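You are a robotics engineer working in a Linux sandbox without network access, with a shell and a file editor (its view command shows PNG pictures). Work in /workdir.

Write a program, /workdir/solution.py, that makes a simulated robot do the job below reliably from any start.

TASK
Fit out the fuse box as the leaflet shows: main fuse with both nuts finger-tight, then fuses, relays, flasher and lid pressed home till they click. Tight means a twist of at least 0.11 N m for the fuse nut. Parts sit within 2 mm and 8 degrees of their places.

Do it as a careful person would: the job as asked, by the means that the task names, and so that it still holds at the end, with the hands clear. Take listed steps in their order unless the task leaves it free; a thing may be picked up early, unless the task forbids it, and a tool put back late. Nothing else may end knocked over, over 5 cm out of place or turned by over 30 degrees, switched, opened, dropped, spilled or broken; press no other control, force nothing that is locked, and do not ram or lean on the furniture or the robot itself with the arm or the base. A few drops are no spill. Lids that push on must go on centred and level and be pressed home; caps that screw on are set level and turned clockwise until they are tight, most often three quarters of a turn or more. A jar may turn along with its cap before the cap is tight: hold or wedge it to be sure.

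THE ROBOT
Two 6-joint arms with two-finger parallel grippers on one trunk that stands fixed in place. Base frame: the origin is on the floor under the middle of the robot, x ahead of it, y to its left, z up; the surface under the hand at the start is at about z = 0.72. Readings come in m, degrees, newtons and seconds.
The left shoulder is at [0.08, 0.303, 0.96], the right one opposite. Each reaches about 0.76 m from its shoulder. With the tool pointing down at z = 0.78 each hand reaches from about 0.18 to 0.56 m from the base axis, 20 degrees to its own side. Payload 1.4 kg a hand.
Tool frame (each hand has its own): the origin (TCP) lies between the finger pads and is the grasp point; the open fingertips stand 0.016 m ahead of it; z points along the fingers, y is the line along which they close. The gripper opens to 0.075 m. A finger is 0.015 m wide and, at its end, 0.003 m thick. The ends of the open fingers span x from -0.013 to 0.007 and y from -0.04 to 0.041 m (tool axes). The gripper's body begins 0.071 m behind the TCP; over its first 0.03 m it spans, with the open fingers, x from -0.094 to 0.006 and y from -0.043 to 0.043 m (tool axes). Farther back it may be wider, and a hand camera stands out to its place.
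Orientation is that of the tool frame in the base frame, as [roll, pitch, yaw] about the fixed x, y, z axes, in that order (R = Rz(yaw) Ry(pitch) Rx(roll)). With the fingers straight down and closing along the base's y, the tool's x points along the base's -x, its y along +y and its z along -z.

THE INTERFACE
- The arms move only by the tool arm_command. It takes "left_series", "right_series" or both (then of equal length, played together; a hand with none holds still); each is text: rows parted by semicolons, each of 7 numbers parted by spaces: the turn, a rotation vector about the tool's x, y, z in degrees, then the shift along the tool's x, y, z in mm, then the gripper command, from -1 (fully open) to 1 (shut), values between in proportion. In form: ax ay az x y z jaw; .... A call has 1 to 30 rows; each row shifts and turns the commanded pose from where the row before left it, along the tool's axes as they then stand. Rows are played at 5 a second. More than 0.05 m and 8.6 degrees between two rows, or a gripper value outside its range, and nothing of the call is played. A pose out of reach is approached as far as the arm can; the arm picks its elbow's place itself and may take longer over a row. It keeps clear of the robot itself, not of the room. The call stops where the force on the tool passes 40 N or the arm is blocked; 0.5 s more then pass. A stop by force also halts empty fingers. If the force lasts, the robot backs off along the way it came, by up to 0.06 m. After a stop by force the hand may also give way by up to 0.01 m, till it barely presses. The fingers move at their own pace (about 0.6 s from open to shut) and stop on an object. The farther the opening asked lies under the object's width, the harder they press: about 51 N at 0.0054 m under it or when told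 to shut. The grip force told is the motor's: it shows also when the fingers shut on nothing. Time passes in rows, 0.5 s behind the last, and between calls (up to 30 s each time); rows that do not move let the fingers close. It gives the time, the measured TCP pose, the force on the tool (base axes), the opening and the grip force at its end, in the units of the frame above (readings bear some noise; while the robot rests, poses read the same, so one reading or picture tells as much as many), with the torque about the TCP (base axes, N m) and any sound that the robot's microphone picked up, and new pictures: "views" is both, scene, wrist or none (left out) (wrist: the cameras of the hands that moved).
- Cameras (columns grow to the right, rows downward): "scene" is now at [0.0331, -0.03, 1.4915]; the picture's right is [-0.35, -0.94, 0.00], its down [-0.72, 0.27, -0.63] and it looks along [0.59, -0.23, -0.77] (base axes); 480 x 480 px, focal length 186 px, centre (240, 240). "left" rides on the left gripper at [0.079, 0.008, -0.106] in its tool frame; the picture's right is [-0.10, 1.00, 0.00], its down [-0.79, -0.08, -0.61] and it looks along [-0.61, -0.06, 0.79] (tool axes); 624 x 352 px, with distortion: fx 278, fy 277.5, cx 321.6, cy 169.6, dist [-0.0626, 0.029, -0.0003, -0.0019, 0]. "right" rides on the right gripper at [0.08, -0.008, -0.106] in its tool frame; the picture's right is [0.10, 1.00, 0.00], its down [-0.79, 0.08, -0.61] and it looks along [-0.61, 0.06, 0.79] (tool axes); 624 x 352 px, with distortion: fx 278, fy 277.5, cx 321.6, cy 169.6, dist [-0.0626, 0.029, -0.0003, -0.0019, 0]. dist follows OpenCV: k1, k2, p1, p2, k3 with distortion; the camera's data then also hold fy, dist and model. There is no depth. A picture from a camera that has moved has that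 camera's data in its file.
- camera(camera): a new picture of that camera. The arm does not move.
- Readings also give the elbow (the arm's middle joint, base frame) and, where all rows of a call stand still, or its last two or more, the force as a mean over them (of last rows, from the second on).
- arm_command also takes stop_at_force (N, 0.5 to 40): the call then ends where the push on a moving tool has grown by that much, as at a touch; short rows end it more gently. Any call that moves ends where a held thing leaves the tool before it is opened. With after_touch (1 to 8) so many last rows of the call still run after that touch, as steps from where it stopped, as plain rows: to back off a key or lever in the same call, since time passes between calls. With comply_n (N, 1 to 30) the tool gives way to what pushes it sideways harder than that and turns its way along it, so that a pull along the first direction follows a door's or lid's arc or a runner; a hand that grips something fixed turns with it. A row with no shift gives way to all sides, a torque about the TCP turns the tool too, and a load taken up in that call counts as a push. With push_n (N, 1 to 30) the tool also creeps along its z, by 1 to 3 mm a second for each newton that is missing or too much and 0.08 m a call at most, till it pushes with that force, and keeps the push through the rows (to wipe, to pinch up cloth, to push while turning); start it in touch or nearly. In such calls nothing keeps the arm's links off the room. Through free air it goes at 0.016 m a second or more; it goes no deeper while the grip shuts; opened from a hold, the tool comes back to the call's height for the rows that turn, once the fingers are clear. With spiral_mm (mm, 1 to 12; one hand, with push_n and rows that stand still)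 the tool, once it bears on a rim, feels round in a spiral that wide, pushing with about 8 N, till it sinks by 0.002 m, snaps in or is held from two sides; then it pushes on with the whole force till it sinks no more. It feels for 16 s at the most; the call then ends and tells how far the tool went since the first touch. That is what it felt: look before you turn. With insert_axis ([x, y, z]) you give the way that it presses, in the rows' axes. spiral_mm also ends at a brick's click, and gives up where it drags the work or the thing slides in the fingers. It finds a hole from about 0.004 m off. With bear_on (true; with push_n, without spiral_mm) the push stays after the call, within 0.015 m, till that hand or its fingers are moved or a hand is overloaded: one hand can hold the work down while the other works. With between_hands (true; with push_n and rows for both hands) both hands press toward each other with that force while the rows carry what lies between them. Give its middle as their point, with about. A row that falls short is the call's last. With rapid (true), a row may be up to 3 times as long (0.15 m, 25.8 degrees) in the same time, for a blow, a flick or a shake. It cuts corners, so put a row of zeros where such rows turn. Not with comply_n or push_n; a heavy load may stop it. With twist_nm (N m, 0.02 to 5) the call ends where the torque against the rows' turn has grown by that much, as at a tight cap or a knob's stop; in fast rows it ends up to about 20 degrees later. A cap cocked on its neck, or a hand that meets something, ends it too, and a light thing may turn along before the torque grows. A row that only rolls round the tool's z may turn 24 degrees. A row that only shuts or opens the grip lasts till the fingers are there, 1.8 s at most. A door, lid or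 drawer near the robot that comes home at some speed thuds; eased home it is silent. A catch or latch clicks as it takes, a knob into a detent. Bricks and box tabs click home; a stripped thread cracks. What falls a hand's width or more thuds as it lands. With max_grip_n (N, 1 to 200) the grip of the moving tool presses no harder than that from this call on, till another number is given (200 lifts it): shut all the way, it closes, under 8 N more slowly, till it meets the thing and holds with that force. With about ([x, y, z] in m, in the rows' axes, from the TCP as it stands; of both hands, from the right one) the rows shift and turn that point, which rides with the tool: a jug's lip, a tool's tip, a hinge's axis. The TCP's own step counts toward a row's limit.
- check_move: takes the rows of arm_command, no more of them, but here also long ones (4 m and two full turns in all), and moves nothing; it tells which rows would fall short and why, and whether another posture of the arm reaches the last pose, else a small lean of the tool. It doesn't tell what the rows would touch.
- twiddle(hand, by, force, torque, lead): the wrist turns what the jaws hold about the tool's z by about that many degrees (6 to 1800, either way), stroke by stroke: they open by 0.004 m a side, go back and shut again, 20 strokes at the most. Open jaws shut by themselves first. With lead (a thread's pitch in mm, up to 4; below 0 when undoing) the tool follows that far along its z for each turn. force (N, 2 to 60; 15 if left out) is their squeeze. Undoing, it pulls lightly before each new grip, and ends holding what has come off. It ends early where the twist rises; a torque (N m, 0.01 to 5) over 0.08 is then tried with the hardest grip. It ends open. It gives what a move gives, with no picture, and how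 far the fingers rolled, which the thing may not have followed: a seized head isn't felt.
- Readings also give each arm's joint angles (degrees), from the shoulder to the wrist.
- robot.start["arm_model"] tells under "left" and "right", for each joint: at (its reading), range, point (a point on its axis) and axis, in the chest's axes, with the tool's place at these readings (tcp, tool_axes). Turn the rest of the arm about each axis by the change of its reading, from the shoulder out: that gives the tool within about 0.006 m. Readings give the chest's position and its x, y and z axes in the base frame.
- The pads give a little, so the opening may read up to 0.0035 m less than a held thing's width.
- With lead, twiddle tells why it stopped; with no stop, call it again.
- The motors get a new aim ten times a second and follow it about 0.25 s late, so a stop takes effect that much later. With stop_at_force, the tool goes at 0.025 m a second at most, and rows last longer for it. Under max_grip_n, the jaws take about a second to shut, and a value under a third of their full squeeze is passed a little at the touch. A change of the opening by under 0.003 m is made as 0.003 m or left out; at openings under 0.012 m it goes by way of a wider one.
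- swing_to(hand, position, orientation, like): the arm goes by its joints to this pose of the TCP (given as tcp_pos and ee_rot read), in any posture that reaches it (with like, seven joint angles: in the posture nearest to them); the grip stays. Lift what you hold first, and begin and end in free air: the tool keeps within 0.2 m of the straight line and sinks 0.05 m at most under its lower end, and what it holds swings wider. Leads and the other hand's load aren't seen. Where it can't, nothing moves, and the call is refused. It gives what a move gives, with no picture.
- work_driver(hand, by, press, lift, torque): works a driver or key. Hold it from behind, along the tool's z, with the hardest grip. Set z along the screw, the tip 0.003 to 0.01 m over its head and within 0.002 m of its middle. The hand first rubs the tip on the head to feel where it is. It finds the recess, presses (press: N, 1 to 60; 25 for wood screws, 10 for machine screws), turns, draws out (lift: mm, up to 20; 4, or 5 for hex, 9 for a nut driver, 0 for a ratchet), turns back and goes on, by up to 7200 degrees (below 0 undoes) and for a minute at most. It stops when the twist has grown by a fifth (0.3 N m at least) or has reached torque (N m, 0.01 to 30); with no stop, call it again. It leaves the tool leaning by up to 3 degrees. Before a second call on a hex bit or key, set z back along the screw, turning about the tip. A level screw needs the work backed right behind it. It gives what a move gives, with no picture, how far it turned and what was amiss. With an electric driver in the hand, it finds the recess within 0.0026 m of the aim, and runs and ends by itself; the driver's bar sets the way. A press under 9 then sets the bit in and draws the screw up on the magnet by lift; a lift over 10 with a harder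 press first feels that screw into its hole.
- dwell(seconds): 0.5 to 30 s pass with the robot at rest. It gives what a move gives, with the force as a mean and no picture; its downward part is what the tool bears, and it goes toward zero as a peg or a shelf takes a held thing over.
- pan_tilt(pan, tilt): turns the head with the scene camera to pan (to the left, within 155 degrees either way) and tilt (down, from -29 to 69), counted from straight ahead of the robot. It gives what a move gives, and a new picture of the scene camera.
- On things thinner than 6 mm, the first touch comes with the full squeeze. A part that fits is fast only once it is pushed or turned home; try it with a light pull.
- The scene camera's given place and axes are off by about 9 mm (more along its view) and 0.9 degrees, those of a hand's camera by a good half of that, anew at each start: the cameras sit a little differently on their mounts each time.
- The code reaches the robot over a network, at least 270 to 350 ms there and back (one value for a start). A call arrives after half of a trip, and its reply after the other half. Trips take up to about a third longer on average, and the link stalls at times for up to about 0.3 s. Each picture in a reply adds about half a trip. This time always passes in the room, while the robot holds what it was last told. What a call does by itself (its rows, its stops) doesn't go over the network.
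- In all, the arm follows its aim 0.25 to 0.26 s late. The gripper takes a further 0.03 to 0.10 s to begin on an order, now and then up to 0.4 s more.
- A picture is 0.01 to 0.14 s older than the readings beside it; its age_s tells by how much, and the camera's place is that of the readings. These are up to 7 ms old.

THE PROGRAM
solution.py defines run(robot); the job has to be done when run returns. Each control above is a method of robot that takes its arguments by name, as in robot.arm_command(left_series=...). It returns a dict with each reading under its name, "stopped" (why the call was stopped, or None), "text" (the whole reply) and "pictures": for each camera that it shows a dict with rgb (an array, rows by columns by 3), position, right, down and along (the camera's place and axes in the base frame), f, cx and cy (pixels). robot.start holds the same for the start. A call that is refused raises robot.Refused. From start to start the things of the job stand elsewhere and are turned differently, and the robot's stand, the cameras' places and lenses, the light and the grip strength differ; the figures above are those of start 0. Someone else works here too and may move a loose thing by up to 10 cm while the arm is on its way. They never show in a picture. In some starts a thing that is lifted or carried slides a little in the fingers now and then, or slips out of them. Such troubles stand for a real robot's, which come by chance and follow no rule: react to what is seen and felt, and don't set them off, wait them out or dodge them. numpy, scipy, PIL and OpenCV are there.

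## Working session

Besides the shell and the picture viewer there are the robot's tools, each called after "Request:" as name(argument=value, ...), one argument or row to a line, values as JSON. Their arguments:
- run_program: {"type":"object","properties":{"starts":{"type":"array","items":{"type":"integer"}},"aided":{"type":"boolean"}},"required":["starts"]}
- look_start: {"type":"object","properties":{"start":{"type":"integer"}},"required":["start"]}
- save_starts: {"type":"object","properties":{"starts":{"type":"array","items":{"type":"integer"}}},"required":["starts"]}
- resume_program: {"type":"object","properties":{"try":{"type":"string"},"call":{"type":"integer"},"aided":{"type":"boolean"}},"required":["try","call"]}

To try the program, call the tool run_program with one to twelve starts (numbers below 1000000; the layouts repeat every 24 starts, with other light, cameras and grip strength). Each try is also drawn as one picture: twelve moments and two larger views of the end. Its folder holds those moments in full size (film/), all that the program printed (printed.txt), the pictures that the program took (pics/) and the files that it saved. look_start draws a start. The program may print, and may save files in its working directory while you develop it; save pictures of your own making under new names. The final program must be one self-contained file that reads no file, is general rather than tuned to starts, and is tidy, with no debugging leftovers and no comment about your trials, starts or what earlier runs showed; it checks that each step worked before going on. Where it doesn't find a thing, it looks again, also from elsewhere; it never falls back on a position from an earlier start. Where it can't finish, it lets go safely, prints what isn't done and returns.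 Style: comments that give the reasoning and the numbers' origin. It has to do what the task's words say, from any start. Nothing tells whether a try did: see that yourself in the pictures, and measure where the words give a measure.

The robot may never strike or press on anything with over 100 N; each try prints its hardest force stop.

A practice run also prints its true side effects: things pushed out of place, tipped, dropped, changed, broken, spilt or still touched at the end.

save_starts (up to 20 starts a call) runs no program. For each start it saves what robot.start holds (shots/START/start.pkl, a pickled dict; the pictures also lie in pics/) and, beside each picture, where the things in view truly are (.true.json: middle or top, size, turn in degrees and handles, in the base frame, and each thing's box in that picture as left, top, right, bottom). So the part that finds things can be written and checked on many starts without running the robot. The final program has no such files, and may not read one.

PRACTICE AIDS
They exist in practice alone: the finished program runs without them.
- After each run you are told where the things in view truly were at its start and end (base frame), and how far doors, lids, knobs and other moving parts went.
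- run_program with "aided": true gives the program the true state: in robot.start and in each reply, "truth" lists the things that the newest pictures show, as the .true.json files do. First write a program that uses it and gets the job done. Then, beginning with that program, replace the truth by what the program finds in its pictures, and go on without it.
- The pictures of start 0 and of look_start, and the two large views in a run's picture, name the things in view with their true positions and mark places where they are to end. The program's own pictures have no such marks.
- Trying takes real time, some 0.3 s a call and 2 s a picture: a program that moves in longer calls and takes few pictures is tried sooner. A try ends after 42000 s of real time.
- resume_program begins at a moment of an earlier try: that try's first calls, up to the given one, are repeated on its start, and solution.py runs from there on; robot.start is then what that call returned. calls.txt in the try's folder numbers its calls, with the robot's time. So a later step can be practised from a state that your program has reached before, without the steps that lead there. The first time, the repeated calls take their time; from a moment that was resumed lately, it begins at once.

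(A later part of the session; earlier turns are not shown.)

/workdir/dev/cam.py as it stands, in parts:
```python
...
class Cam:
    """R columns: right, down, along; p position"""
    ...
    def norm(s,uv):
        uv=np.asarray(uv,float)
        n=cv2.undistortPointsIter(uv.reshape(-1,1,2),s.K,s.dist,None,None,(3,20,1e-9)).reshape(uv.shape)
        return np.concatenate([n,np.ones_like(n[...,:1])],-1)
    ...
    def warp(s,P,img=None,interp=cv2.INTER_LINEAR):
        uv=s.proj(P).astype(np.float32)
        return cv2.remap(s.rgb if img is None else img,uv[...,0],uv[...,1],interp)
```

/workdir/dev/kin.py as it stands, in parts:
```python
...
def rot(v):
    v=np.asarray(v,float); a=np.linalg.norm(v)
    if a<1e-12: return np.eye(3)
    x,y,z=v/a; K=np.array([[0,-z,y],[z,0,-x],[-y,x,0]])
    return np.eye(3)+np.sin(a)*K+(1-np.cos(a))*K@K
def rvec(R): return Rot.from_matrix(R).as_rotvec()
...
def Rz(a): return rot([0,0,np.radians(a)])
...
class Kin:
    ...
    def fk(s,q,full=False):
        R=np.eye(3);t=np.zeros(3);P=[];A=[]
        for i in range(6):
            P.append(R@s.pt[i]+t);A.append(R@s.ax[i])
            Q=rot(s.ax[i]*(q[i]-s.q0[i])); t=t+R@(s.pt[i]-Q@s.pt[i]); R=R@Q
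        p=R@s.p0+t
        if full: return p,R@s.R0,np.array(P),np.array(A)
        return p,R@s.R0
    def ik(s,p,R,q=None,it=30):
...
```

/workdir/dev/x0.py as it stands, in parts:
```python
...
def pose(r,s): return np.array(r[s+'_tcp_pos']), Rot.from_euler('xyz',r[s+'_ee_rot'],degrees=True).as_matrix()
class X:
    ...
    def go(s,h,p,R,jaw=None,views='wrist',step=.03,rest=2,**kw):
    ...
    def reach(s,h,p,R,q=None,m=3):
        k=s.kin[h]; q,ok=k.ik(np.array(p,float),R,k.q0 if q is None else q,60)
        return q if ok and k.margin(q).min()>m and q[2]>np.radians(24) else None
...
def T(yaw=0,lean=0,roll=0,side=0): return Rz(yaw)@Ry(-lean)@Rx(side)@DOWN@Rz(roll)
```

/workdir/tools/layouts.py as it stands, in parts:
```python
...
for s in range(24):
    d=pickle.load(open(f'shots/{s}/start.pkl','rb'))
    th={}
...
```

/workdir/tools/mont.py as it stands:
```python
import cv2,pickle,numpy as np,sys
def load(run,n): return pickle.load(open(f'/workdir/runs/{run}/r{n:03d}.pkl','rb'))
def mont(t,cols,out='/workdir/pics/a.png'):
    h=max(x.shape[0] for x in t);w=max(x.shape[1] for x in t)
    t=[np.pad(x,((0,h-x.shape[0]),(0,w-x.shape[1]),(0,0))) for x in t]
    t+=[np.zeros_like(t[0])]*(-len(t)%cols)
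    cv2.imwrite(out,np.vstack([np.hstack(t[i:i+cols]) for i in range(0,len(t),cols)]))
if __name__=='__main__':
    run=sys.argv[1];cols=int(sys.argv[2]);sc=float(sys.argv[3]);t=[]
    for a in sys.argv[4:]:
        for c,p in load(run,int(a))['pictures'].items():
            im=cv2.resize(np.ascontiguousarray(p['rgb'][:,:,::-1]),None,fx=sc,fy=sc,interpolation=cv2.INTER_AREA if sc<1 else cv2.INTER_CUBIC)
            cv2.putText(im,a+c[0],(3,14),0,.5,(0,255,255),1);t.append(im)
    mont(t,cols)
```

```bash
cd /workdir; cat > tools/ba2.py <<'E'
import sys;sys.path[:0]=['/workdir/dev','/workdir/tools']
from cam import *; from mont import *; from x0 import pose
from scipy.optimize import least_squares
np.set_printoptions(precision=2,suppress=True,linewidth=200)
N,p,R,P,co,cnt=pickle.load(open('dev/ba1.pkl','rb'))
nrm=np.array([-co[0],-co[1],1]);nrm/=np.linalg.norm(nrm);Q=rot(np.cross(nrm,[0,0,1]));c0=np.array([.55,-.195,co[2]])
p=(p-c0)@Q.T;R=Q@R;P=(P-c0)@Q.T
recs=[load('006_start0',n) for n in N]; cams=[Cam(r['pictures']['right']) for r in recs]
k=Kin(pickle.load(open('shots/0/start.pkl','rb')),'right')
qs=np.array([k.ik(*pose(r,'right'),np.radians(r['right_joint angles'])[J])[0] for r in recs])
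he=[(pose(r,'right')[1].T@(c.p-pose(r,'right')[0]),pose(r,'right')[1].T@c.R) for r,c in zip(recs,cams)]
print('hand-eye',np.mean([h[0] for h in he],0)*1000,np.std([h[0] for h in he],0)*1000)
ht=np.mean([h[0] for h in he],0);hR=he[0][1]
def grav(q):
    a,Rr,Pj,A=k.fk(q,True); ms=[(1.3,(Pj[1]+Pj[2])/2,1),(1.,(Pj[2]+Pj[3])/2,2),(.45,Pj[4],3),(.4,Pj[5],4),(.7,a+Rr@[-.04,0,-.1],5)]
    return np.array([sum(m*9.81*np.cross(c-Pj[j],[0,0,-1])@A[j] for m,c,l in ms if l>=j) for j in range(6)])
tg=np.array([grav(q) for q in qs]); print('tg',tg.mean(0),tg.std(0))
dirs=np.sign(np.diff(np.vstack([k.q0,qs]),axis=0))
def f(x,use):
    out=[]
    for i,q in enumerate(qs):
        a,Rr=k.fk(q+np.radians(x[:6]+use[0]*x[17:23]*tg[i]+use[1]*x[23:29]*dirs[i]+use[2]*x[29:35]*np.tanh(tg[i]/.1)))
        cp=a+Rr@(ht+x[6:9]/1000);cR=Rr@rot(np.radians(x[9:12]))@hR
        W=Rz(x[15]); out+=[(cp-(W@p[i]*(1+x[16]/100)+c0+x[12:15]/1000))*1000,np.degrees(rvec(cR@(W@R[i]).T))*4]
    return np.r_[np.concatenate(out),x[:6]/20,x[6:9]/20,x[9:12]/5,x[17:]/5]
for use in((0,0,0),(1,0,0),(1,1,0),(1,1,1)):
    s=least_squares(f,np.zeros(35),args=(use,));x=s.x;e=s.fun[:6*len(N)].reshape(-1,6)
    print(use,'rms mm',e[:,:3].std(0),'deg',e[:,3:].std(0)/4,'\n off',x[:6],'he',x[6:12],'world',x[12:17],'\n comp',x[17:23],'dir',x[23:29],'bl',x[29:])
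W=Rz(x[15]);sc=1+x[16]/100
pickle.dump((N,p@W.T*sc+c0+x[12:15]/1000,W@R,(c0+x[12:15]/1000)),open('dev/ba2.pkl','wb'))
E
time python3 tools/ba2.py
```

```text
hand-eye [  79.45   -7.44 -106.42] [0.19 0.15 0.15]
tg [ 0.   11.04  5.22  0.48  0.    0.  ] [0.   0.99 0.16 0.19 0.13 0.01]
(0, 0, 0) rms mm [0.36 0.89 0.39] deg [0.16 0.16 0.11] 
 off [ 0.06 -0.28  0.23 -1.15  0.03  0.43] he [-1.05 -2.58 -5.01 -0.38 -0.11  0.38] world [ 4.67 -0.02  7.5  -0.44 -0.2 ] 
 comp [0. 0. 0. 0. 0. 0.] dir [0. 0. 0. 0. 0. 0.] bl [0. 0. 0. 0. 0. 0.]
(1, 0, 0) rms mm [0.35 0.89 0.33] deg [0.12 0.12 0.11] 
 off [ 0.03 -0.21  1.12 -1.14 -0.    0.44] he [-0.75 -2.59 -4.69 -0.33 -0.1   0.38] world [ 5.47  0.01  7.58 -0.46  0.04] 
 comp [-0.    0.   -0.24  0.53  0.73  0.43] dir [0. 0. 0. 0. 0. 0.] bl [0. 0. 0. 0. 0. 0.]
(1, 1, 0) rms mm [0.25 0.77 0.18] deg [0.05 0.07 0.1 ] 
 off [-0.01 -0.27 -0.54 -1.26 -0.01  0.4 ] he [-1.25 -2.7  -4.68 -0.33 -0.14  0.4 ] world [ 5.53 -0.51  7.32 -0.51 -0.39] 
 comp [-0.    0.02  0.09  0.46  0.26 -0.64] dir [-0.09 -0.08 -0.04 -0.07 -0.14  0.03] bl [0. 0. 0. 0. 0. 0.]
(1, 1, 1) rms mm [0.25 0.77 0.18] deg [0.05 0.08 0.1 ] 
 off [-0.01 -0.28 -0.48 -1.3  -0.01  0.39] he [-1.26 -2.7  -4.71 -0.32 -0.14  0.4 ] world [ 5.51 -0.54  7.46 -0.51 -0.38] 
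 comp [-0.    0.02  0.08  0.46 -0.15 -0.02] dir [-0.09 -0.08 -0.04 -0.07 -0.13  0.03] bl [-0.   -0.02 -0.03  0.06  0.08 -0.19]
real	0m17.042s
user	0m16.943s
sys	0m0.059s
```

```bash
cd /workdir; cat > tools/mos.py <<'E'
import sys;sys.path[:0]=['/workdir/dev','/workdir/tools']
from cam import *; from mont import *
N,p,R,c0=pickle.load(open('dev/ba2.pkl','rb'))
cams=[Cam(load('006_start0',n)['pictures']['right']) for n in N]
for c,a,b in zip(cams,p,R): c.p=a;c.R=b
fm=np.ones((352,624),np.uint8); cv2.fillPoly(fm,[np.array([(262,118),(245,118),(110,255),(110,352),(530,352),(530,255),(405,132),(390,132),(388,290),(330,290),(330,255),(250,255)])],0)
def mosaic(cx,cy,yaw,z,res=.2,hx=80,hy=120):
    u=np.arange(hy,-hy,-res)/1000;v=np.arange(hx,-hx,-res)/1000;Y,X=np.meshgrid(u,v)
    G=np.stack([X,Y,0*X],-1)@Rz(yaw).T+[cx,cy,z];S=[]
    for c in cams:
        w=c.warp(G,interp=cv2.INTER_CUBIC).astype(np.float16);m=c.warp(G,fm,cv2.INTER_NEAREST)>0
        d=G-c.p;m&=(np.linalg.norm(d,axis=-1)<.175)
        w[~m]=np.nan;S.append(w)
    S=np.array(S)
    return np.nan_to_num(np.concatenate([np.nanmedian(S[:,i:i+50].astype(np.float32),0) for i in range(0,S.shape[1],50)]))
if __name__=='__main__':
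    cx,cy,yaw=map(float,sys.argv[1:4])
    m=mosaic(cx,cy,yaw,c0[2]); np.save('dev/mos.npy',m)
    im=(255*(m/255)**.7).astype(np.uint8)[:,:,::-1].copy()
    for y in range(-110,120,10): cv2.line(im,(600-y*5,0),(600-y*5,8),(0,255,255)); cv2.putText(im,str(y),(590-y*5,20),0,.35,(0,255,255))
    for x in range(-70,80,10): cv2.line(im,(0,400-x*5),(8,400-x*5),(0,255,255)); cv2.putText(im,str(x),(10,404-x*5),0,.35,(0,255,255))
    cv2.imwrite('pics/a.png',im);print(c0)
E
python3 tools/mos.py 0.565 -0.195 -10 2>/dev/null
```

```text
[ 0.55550909 -0.19553702  0.74853112]
```

View /workdir/pics/a.png

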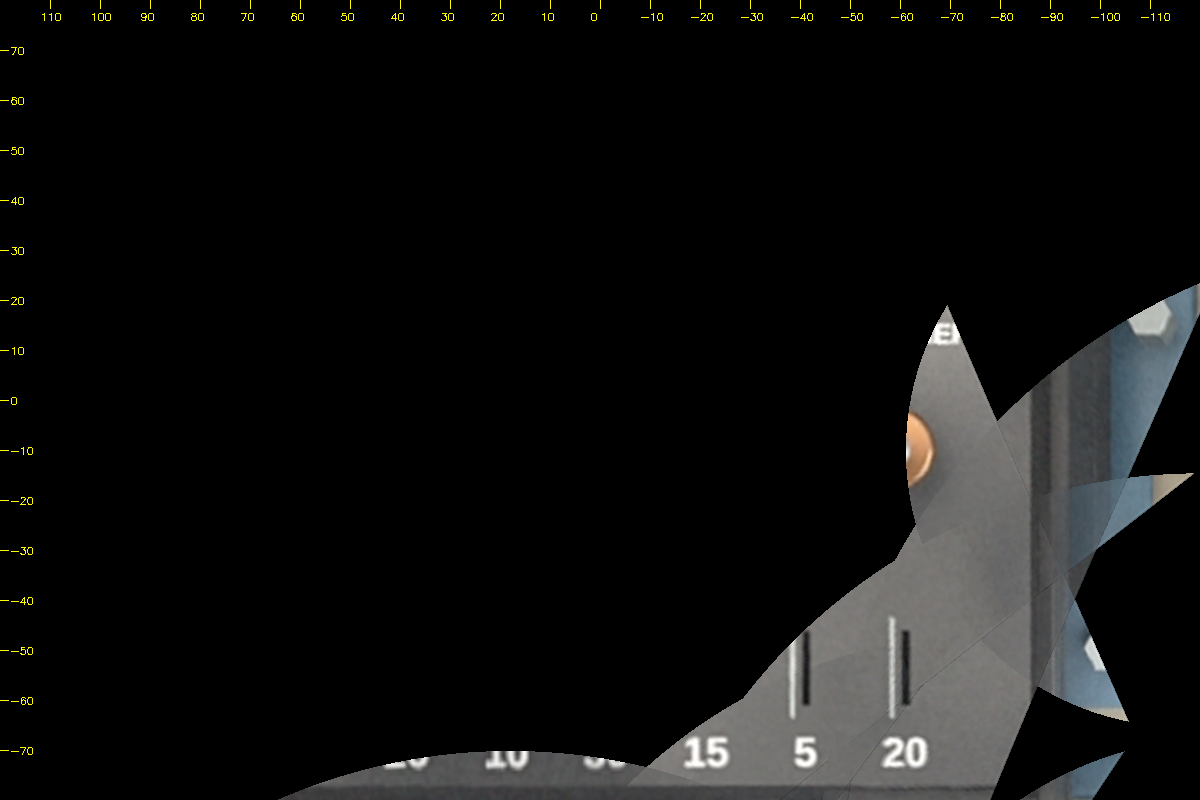

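```bash
cd /workdir; sed -i 's/<.175)/<.27)/' tools/mos.py; python3 - <<'E'
import numpy as np
a=np.radians(-10);R=np.array([[np.cos(a),-np.sin(a)],[np.sin(a),np.cos(a)]]);print(np.array([.565,-.195])+R@[-.0105,.009])
E
python3 tools/mos.py 0.5562 -0.1843 -10 2>/dev/null
```

```text
[ 0.55622235 -0.18431342]
[ 0.55550909 -0.19553702  0.74853112]
```

View /workdir/pics/a.png

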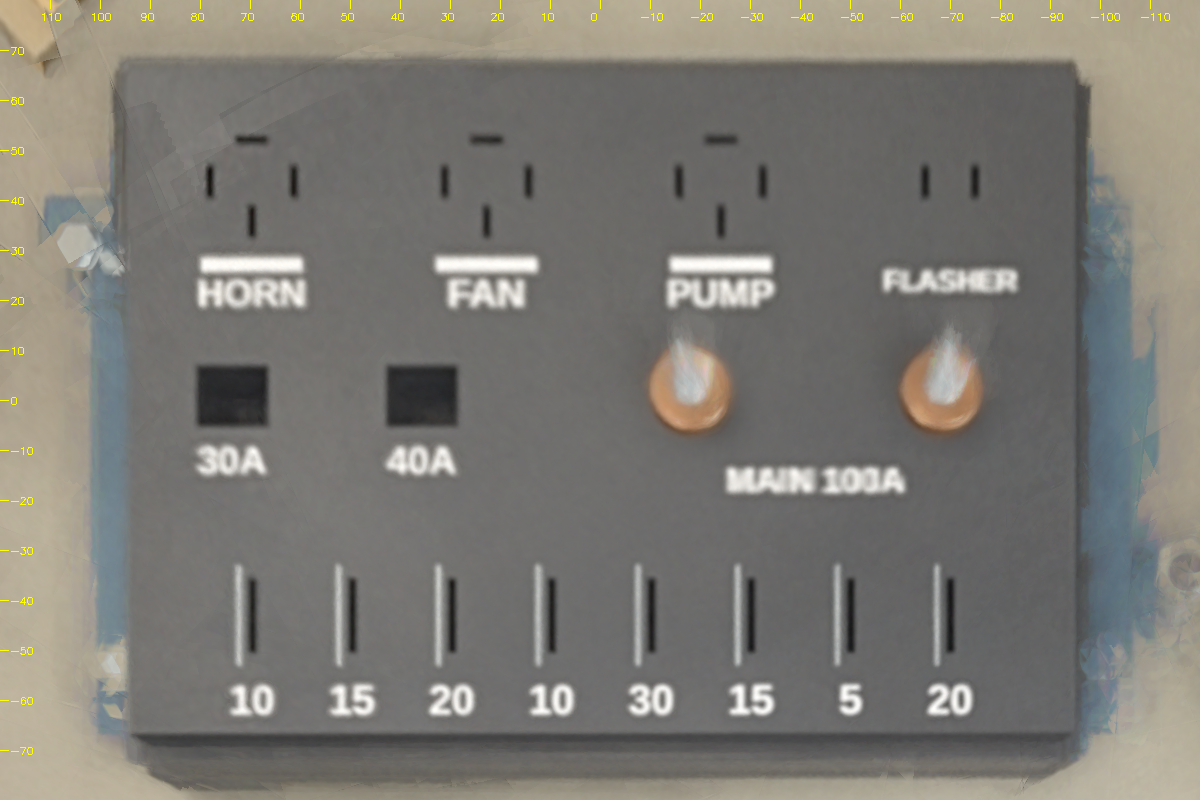

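```bash
cd /workdir
cat > solution.py <<'E'
import sys; sys.path.insert(0,'/workdir/dev')
from x0 import *
def run(robot):
    x=X(robot); go=x.goj
    # close-ups of parts
    for c,yaws in(((.423,.041,.726),(0,60)),((.418,-.273,.722),(0,-80,70)),((.415,-.172,.734),(-70,30,100)),((.368,-.27,.726),(0,80,-80)),((.445,-.114,.725),(0,)),((.475,-.566,.734),(60,-40))):
        for yaw in yaws:
            for lean in(0,10,20):
                R=T(np.degrees(np.arctan2(c[1]+.3,c[0]-.06)),lean,0); R=R@Rz(np.degrees(np.arctan2(c[1]+.3,c[0]-.06))-yaw)
                p=np.array(c)+[0,0,.0]-R@[-.012,0,.046 if c[2]>.73 else .036]
                if x.reach('right',p,R) is not None: break
            go('right',p+[0,0,.05],R,views='none'); go('right',p,R); go('right',p+[0,0,.06],R,views='none')
    go('right',(0.36,-0.2,0.95),T(0,10),views='none')
    RL=T(-55,70); pl=np.array([.33,.07,.96])
    go('left',pl,RL,views='none')
    c=pl+RL@[-.005,0,.10]
    for jaw in(-1,.5,1):
        for roll in (-110,-80,-55,-30,0,20,50,75,110) if jaw==-1 else (110,20,-80):
            go('right',c+[0,0,-.01],T(35,0,roll),jaw=jaw,views='none',rest=4)
            go('left',pl,RL,rest=0)
E
```

```text
(no output)
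```

Request:
run_program(
  starts=[0],
)

```text
start 0: the program ran to its end; ended at 174 s after 69 calls; force stops 0; side effects: none; picture: runs/007_start0/film.png
truly, at the start (base frame, m): main fuse middle [0.423, 0.041, 0.726], turned 75.0 degrees; ten amp fuse middle [0.687, -0.377, 0.722], turned -41.0 degrees; fifteen amp fuse middle [0.418, -0.273, 0.722], turned -97.0 degrees; ten amp fuse middle [0.31, -0.424, 0.722], turned 39.0 degrees; fifteen amp fuse middle [0.568, -0.593, 0.722], turned 131.0 degrees; twenty amp fuse middle [0.314, -0.215, 0.722], turned -153.0 degrees; horn relay middle [0.728, -0.453, 0.734], turned 116.0 degrees; fan relay middle [0.699, -0.281, 0.734], turned -164.0 degrees; pump relay middle [0.415, -0.172, 0.734], turned -63.0 degrees; flasher unit middle [0.475, -0.566, 0.734], turned -99.0 degrees; cartridge fuse middle [0.368, -0.27, 0.726], turned 63.0 degrees; fuse nut middle [0.445, -0.114, 0.725], turned -123.0 degrees; fuse nut middle [0.503, -0.306, 0.725], turned -139.0 degrees; fuse box lid middle [0.673, 0.062, 0.749], turned -178.0 degrees; fuse block middle [0.517, -0.439, 0.728], turned -100.0 degrees; short lead boot middle [0.596, 0.477, 0.728], turned 170.0 degrees
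truly, at the end (base frame, m): main fuse middle [0.423, 0.041, 0.726], turned 75.0 degrees; twenty amp fuse middle [0.669, -0.528, 0.722], turned -92.0 degrees; horn relay middle [0.728, -0.453, 0.734], turned 116.0 degrees; fan relay middle [0.699, -0.281, 0.734], turned -164.0 degrees; pump relay middle [0.415, -0.172, 0.734], turned -63.0 degrees; flasher unit middle [0.475, -0.566, 0.734], turned -99.0 degrees; cartridge fuse middle [0.676, -0.598, 0.726], turned 82.0 degrees; fuse box lid middle [0.673, 0.062, 0.749], turned -178.0 degrees
```

```bash
cd /workdir; grep -c unreach runs/007_start0/log.txt; grep -n unreach runs/007_start0/log.txt | head; python3 - <<'E'
import sys;sys.path[:0]=['dev','tools']
from mont import *
t=[];u=[]
for n in range(1,70):
    r=load('007_start0',n)
    for c,p in r['pictures'].items():
        im=np.ascontiguousarray(p['rgb'][:,:,::-1])
        if c=='right':
            im=cv2.resize(im[20:170,235:415],None,fx=2,fy=2,interpolation=cv2.INTER_CUBIC);cv2.putText(im,str(n),(3,14),0,.5,(0,255,255),1);t.append(im)
        else:
            im=(255*(im[:300,130:520]/255)**.6).astype(np.uint8);cv2.putText(im,str(n),(3,14),0,.5,(0,255,255),1);u.append(im)
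mont(t,5);mont(u,4,'pics/b.png')
E
```

```text
5
4:unreachable right [0.417     0.0306077 0.812    ]
6:unreachable right [0.417     0.0306077 0.822    ]
40:unreachable right [ 0.46580747 -0.55828655  0.83      ]
42:unreachable right [ 0.46580747 -0.55828655  0.84      ]
53:unreachable right [ 0.38487943 -0.00837595  0.92049645]
```

View /workdir/pics/a.png

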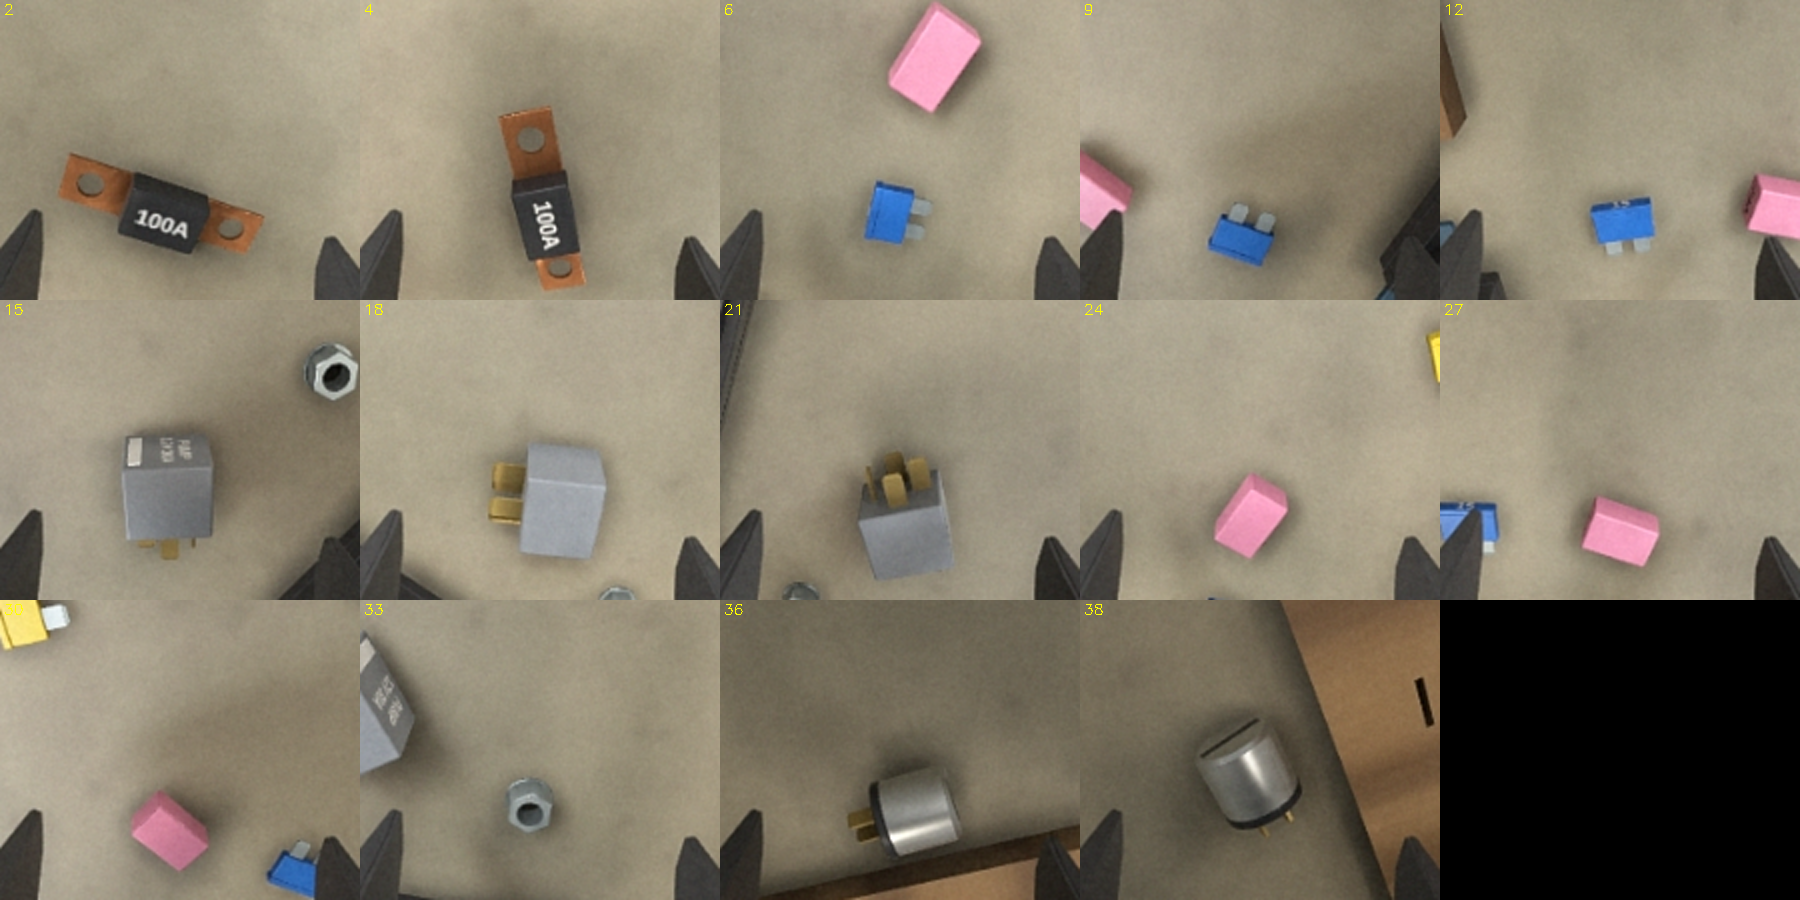

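View /workdir/pics/b.png

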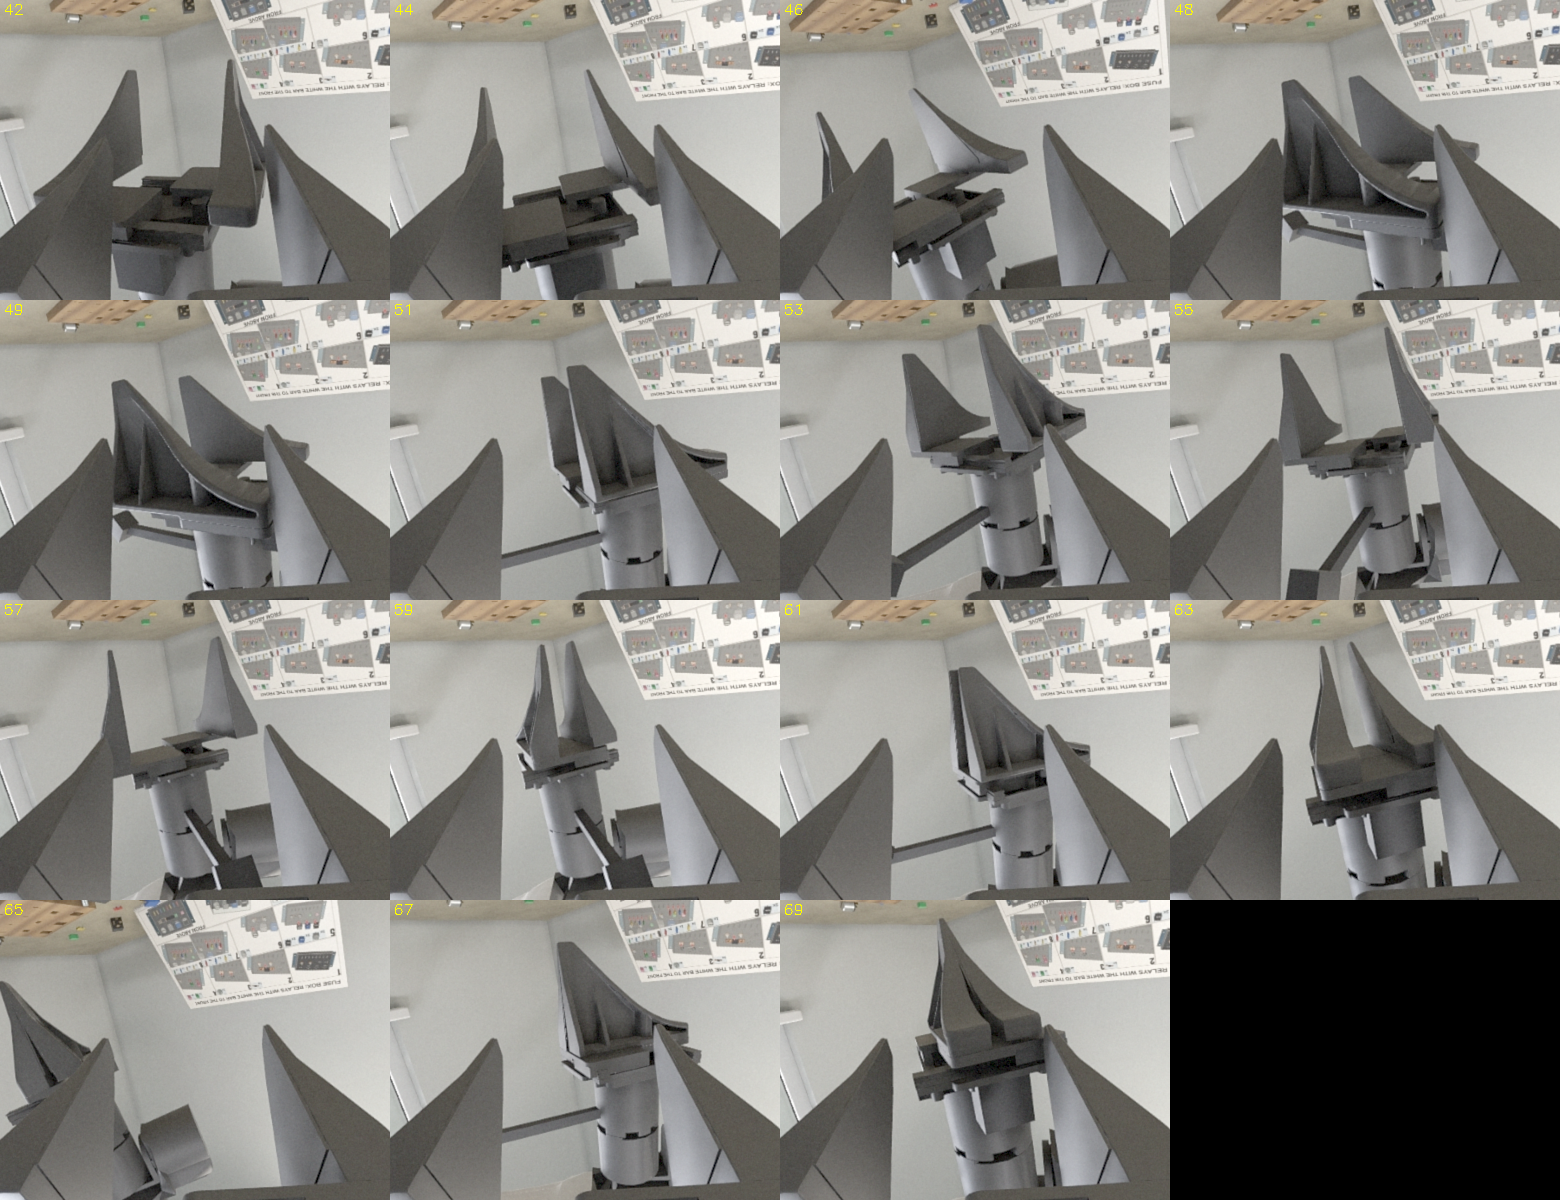

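```bash
cd /workdir; python3 - <<'E'
import sys;sys.path[:0]=['dev','tools']
from mont import *; from cam import *; from x0 import pose
t=[]
for n,mode in((67,'xz'),(49,'xz'),(57,'yz'),(59,'yz')):
    r=load('007_start0',n);c=Cam(r['pictures']['left']);p,R=pose(r,'right');o=r['right_opening']
    k=4;u=np.arange(-100,30,1/k)/1000 if mode=='xz' else np.arange(-65,65,1/k)/1000;v=np.arange(-85,30,1/k)/1000;U,V=np.meshgrid(u,v)
    cl=R.T@(c.p-p);print(n,o,cl)
    G=np.stack([U,0*U-np.sign(cl[1])*o/2,V] if mode=='xz' else [0*U,U,V],-1)@R.T+p
    im=(255*(c.warp(G,interp=cv2.INTER_CUBIC)[:,:,::-1]/255)**.6).astype(np.uint8).copy()
    for a in range(-100,70,10):
        X=int((a-u[0]*1000)*k);Y=int((a+85)*k)
        cv2.putText(im,str(a),(X-8,10),0,.3,(0,0,255));cv2.putText(im,str(a),(0,Y+3),0,.3,(0,0,255))
        for b in range(-80,30,10): cv2.circle(im,(X,int((b+85)*k)),1,(0,0,255),-1)
    t.append(im)
mont(t,2)
import json,collections
for nm in('cartridge fuse','flasher unit'):
  print(collections.Counter(tuple(t['foot_top_z']) for s in range(24) for t in json.load(open(f'shots/{s}/pics/000_scene.true.json'))['things'] if t['name']==nm))
for s in range(24):
  for t in json.load(open(f'shots/{s}/pics/000_scene.true.json'))['things']:
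    if t['tilt'] not in(90,91) and not any(w in t['name'] for w in('main','nut','lid','block')) : print(s,t['name'],t['centre'],t['tilt'],t['foot_top_z'])
    elif t['foot_top_z'][0]>.7205: print(s,t['name'],t['centre'],t['tilt'],t['foot_top_z'])
E
```

```text
67 0.0 [0.07404634 0.21046452 0.00275561]
49 0.0749 [-0.13995948  0.18339264  0.0102398 ]
57 0.0749 [ 0.21643083 -0.05892257 -0.00768864]
59 0.0185 [ 0.21635566 -0.05939619 -0.00766952]
Counter({(0.72, 0.732): 43, (0.724, 0.736): 1, (0.72, 0.738): 1})
Counter({(0.717, 0.751): 16, (0.715, 0.753): 3, (0.718, 0.749): 1, (0.714, 0.754): 1, (0.72, 0.748): 1, (0.716, 0.752): 1, (0.718, 0.75): 1})
3 ten amp fuse [0.451, -0.165, 0.726] 90 [0.724, 0.729]
7 cartridge fuse [0.5, 0.071, 0.73] 90 [0.724, 0.736]
8 fifteen amp fuse [0.55, -0.239, 0.728] 101 [0.723, 0.732]
8 thirty amp fuse [0.463, -0.236, 0.726] 105 [0.72, 0.731]
9 horn relay [0.536, 0.04, 0.736] 92 [0.72, 0.753]
10 fifteen amp fuse [0.526, -0.134, 0.73] 90 [0.728, 0.733]
11 horn relay [0.565, -0.04, 0.737] 88 [0.722, 0.752]
11 fan relay [0.53, 0.22, 0.737] 93 [0.72, 0.753]
14 fan relay [0.439, -0.208, 0.737] 99 [0.72, 0.754]
16 thirty amp fuse [0.494, -0.071, 0.726] 66 [0.717, 0.734]
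18 thirty amp fuse [0.505, 0.116, 0.727] 64 [0.717, 0.736]
19 twenty amp fuse [0.47, -0.179, 0.73] 102 [0.724, 0.737]
20 cartridge fuse [0.496, 0.022, 0.729] 98 [0.72, 0.738]
23 ten amp fuse [0.478, -0.374, 0.739] 0 [0.73, 0.749]
23 twenty amp fuse [0.534, -0.159, 0.729] 90 [0.724, 0.735]
```

View /workdir/pics/a.png

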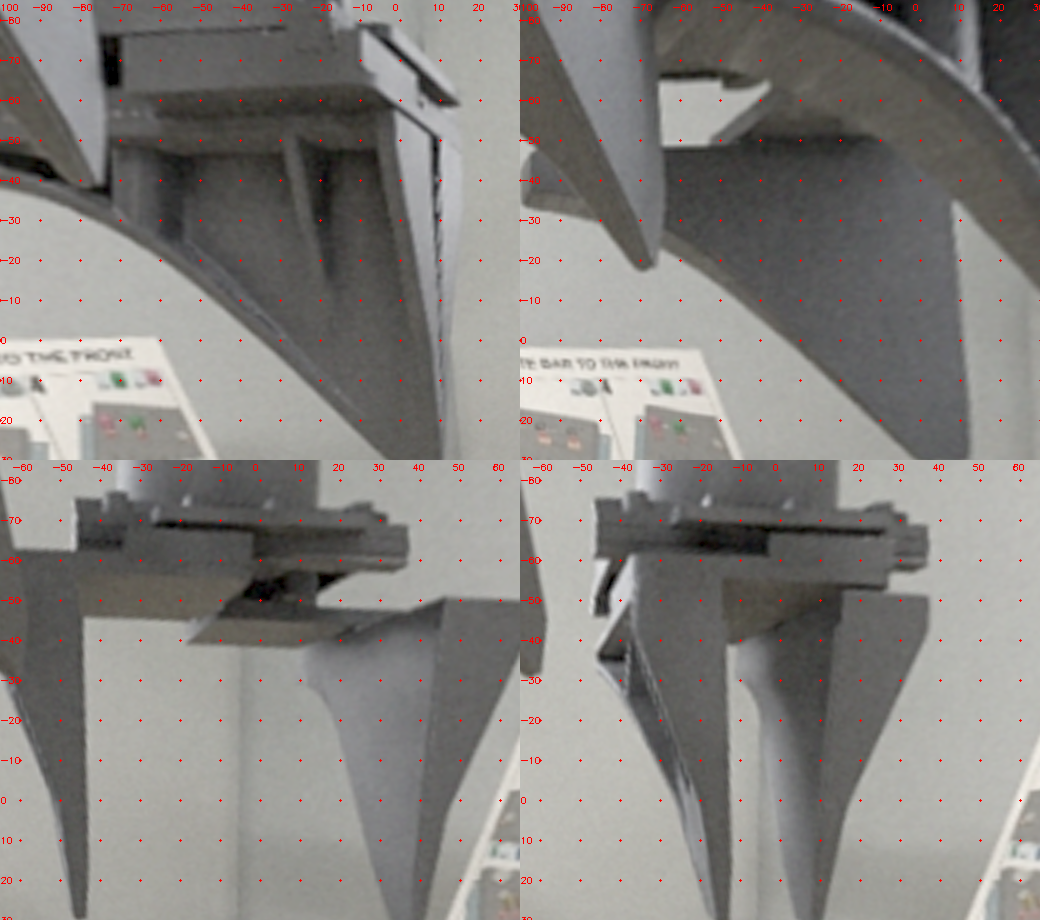

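```bash
cd /workdir; python3 - <<'E'
import sys;sys.path[:0]=['dev','tools']
from mont import *; from cam import *; from x0 import pose
t=[]
for n,mode,off in((67,'xz',(0.006,0,.021)),(49,'xz',(0.006,0,.021)),(57,'yz',(0,-.004,.021))):
    r=load('007_start0',n);c=Cam(r['pictures']['left']);p,R=pose(r,'right');o=r['right_opening'];p=p+R@off
    k=5;u=np.arange(-70,30,1/k)/1000 if mode=='xz' else np.arange(-70,0,1/k)/1000;v=np.arange(-85,30,1/k)/1000;U,V=np.meshgrid(u,v)
    cl=R.T@(c.p-p)
    G=np.stack([U,0*U-np.sign(cl[1])*o/2,V] if mode=='xz' else [0*U,U,V],-1)@R.T+p
    im=(255*(c.warp(G,interp=cv2.INTER_CUBIC)[:,:,::-1]/255)**.6).astype(np.uint8).copy()
    for a in range(-100,70,10):
        X=int((a-u[0]*1000)*k);Y=int((a+85)*k)
        cv2.putText(im,str(a),(X-8,10),0,.3,(0,0,255));cv2.putText(im,str(a),(0,Y+3),0,.3,(0,0,255))
        for b in range(-80,30,10): cv2.circle(im,(X,int((b+85)*k)),1,(0,0,255),-1)
    t.append(im)
mont(t,3)
E
```

```text
(no output)
```

View /workdir/pics/a.png

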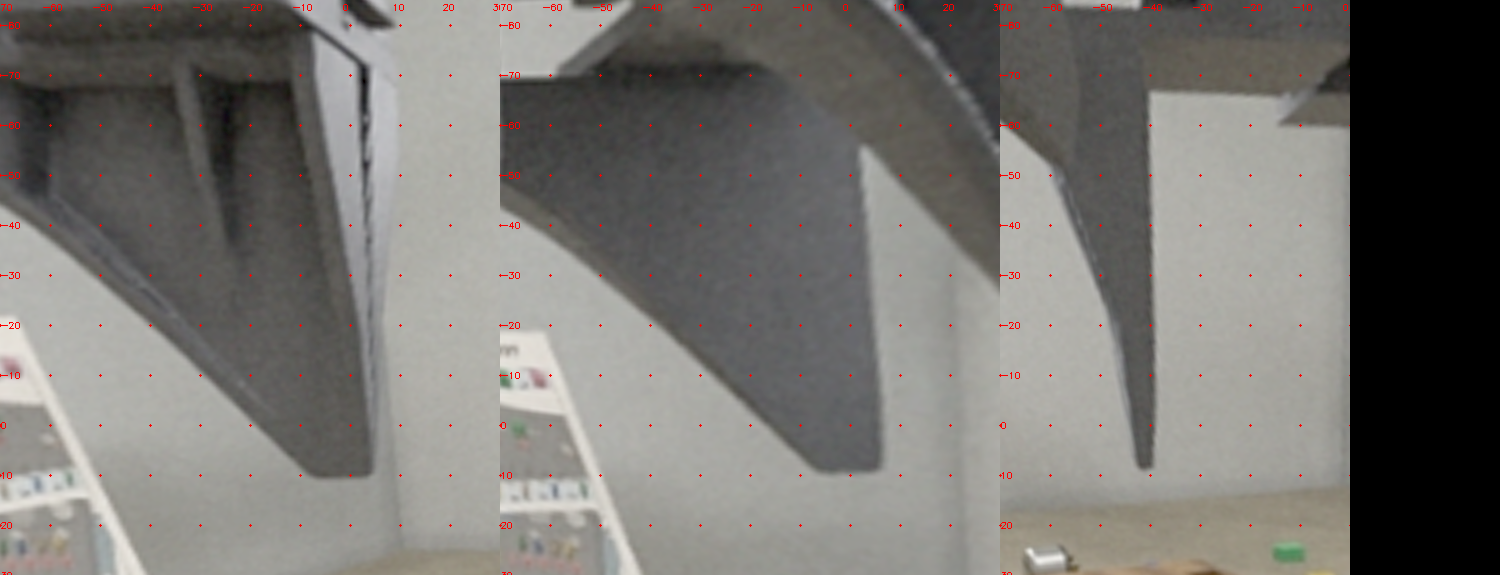

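```bash
cd /workdir
cat > tools/boxes.py <<'E'
import sys;sys.path[:0]=['/workdir/dev','/workdir/tools']
from cam import *; from mont import *
m=np.load('dev/mos.npy');m=cv2.resize(m,None,fx=.4,fy=.4,interpolation=cv2.INTER_AREA);m=cv2.GaussianBlur(m,(0,0),1.)
sift=cv2.SIFT_create(contrastThreshold=.02);k0,d0=sift.detectAndCompute(cv2.cvtColor(m.astype(np.uint8),cv2.COLOR_RGB2GRAY),None)
B=np.array([[(398.5*.4-a.pt[1])*.5,(601.5*.4-a.pt[0])*.5] for a in k0])
xs=np.arange(.8,.3,-.0005);ys=np.arange(.45,-.55,-.0005);Y,X=np.meshgrid(ys,xs);G=np.stack([X,Y,0*X+.75],-1)
tiles=[]
for s in range(24):
    st=pickle.load(open(f'shots/{s}/start.pkl','rb'));best=None;txt=''
    for h in('left','right'):
        c=Cam(st['pictures'][h]);w=c.warp(G,interp=cv2.INTER_CUBIC);k,d=sift.detectAndCompute(cv2.cvtColor(w,cv2.COLOR_RGB2GRAY),None)
        ms=[a for a,b in cv2.BFMatcher().knnMatch(d0,d,k=2) if a.distance<.85*b.distance]
        if len(ms)<4: continue
        A=np.array([[800-k[a.trainIdx].pt[1]*.5,450-k[a.trainIdx].pt[0]*.5] for a in ms]);M,inl=cv2.estimateAffinePartial2D(B[[a.queryIdx for a in ms]],A,ransacReprojThreshold=4)
        if M is None or inl.sum()<6 or not .8<np.hypot(*M[:,0])<1.2: continue
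        txt+=' %s (%d,%d) yaw %d n%d |'%(h[0],*M[:,2],np.degrees(np.arctan2(M[1,0],M[0,0])),inl.sum())
        if best is None or inl.sum()>best[0]: best=(inl.sum(),M,c)
    if best:
        _,M,c=best;Yb,Xb=np.meshgrid(np.arange(170,-170,-1.1),np.arange(90,-100,-1.1));P=np.stack([Xb,Yb,1+0*Xb],-1)@M.T/1000
        im=c.warp(np.dstack([P,0*Xb+.75]))[:,:,::-1].copy();cv2.putText(im,str(s),(3,14),0,.5,(0,255,255),1);tiles.append(im)
        print(s,txt,'dist R %d L %d'%(np.hypot(M[0,2]-60,M[1,2]+300),np.hypot(M[0,2]-60,M[1,2]-300)))
    else: print(s,'-')
mont(tiles,5)
E
python3 tools/boxes.py
```

```text
0  r (530,-188) yaw -9 n11 | dist R 483 L 677
1  l (485,91) yaw 5 n33 | dist R 577 L 473
2  l (486,5) yaw -13 n24 | r (509,22) yaw -9 n21 | dist R 524 L 518
3 -
4  r (475,50) yaw -10 n21 | dist R 544 L 484
5  l (508,16) yaw -10 n21 | r (532,34) yaw -11 n19 | dist R 548 L 530
6  l (454,144) yaw 5 n12 | dist R 594 L 424
7  l (470,-20) yaw -7 n23 | r (458,-54) yaw -5 n25 | dist R 467 L 533
8  r (522,-121) yaw -10 n13 | dist R 495 L 626
9  l (471,154) yaw 6 n20 | r (456,174) yaw 9 n38 | dist R 617 L 415
10  l (512,-54) yaw -8 n22 | r (474,-21) yaw -4 n19 | dist R 514 L 574
11  l (544,82) yaw 8 n11 | dist R 616 L 531
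12  r (574,-58) yaw -15 n15 | dist R 568 L 627
13 -
14  r (494,-85) yaw -5 n22 | dist R 484 L 580
15  l (474,-101) yaw -14 n11 | dist R 459 L 576
16  r (534,-191) yaw -12 n11 | dist R 486 L 682
17  l (455,0) yaw -7 n24 | r (449,-17) yaw -12 n21 | dist R 496 L 496
18  l (406,182) yaw 28 n105 | r (397,170) yaw 32 n23 | dist R 594 L 366
19 -
20  l (497,-104) yaw -7 n12 | r (497,-117) yaw -9 n19 | dist R 474 L 604
21  l (456,-154) yaw -10 n17 | dist R 422 L 603
22  l (451,-62) yaw -10 n17 | r (432,-76) yaw -5 n23 | dist R 434 L 529
23  r (479,-53) yaw 14 n36 | dist R 486 L 548
```

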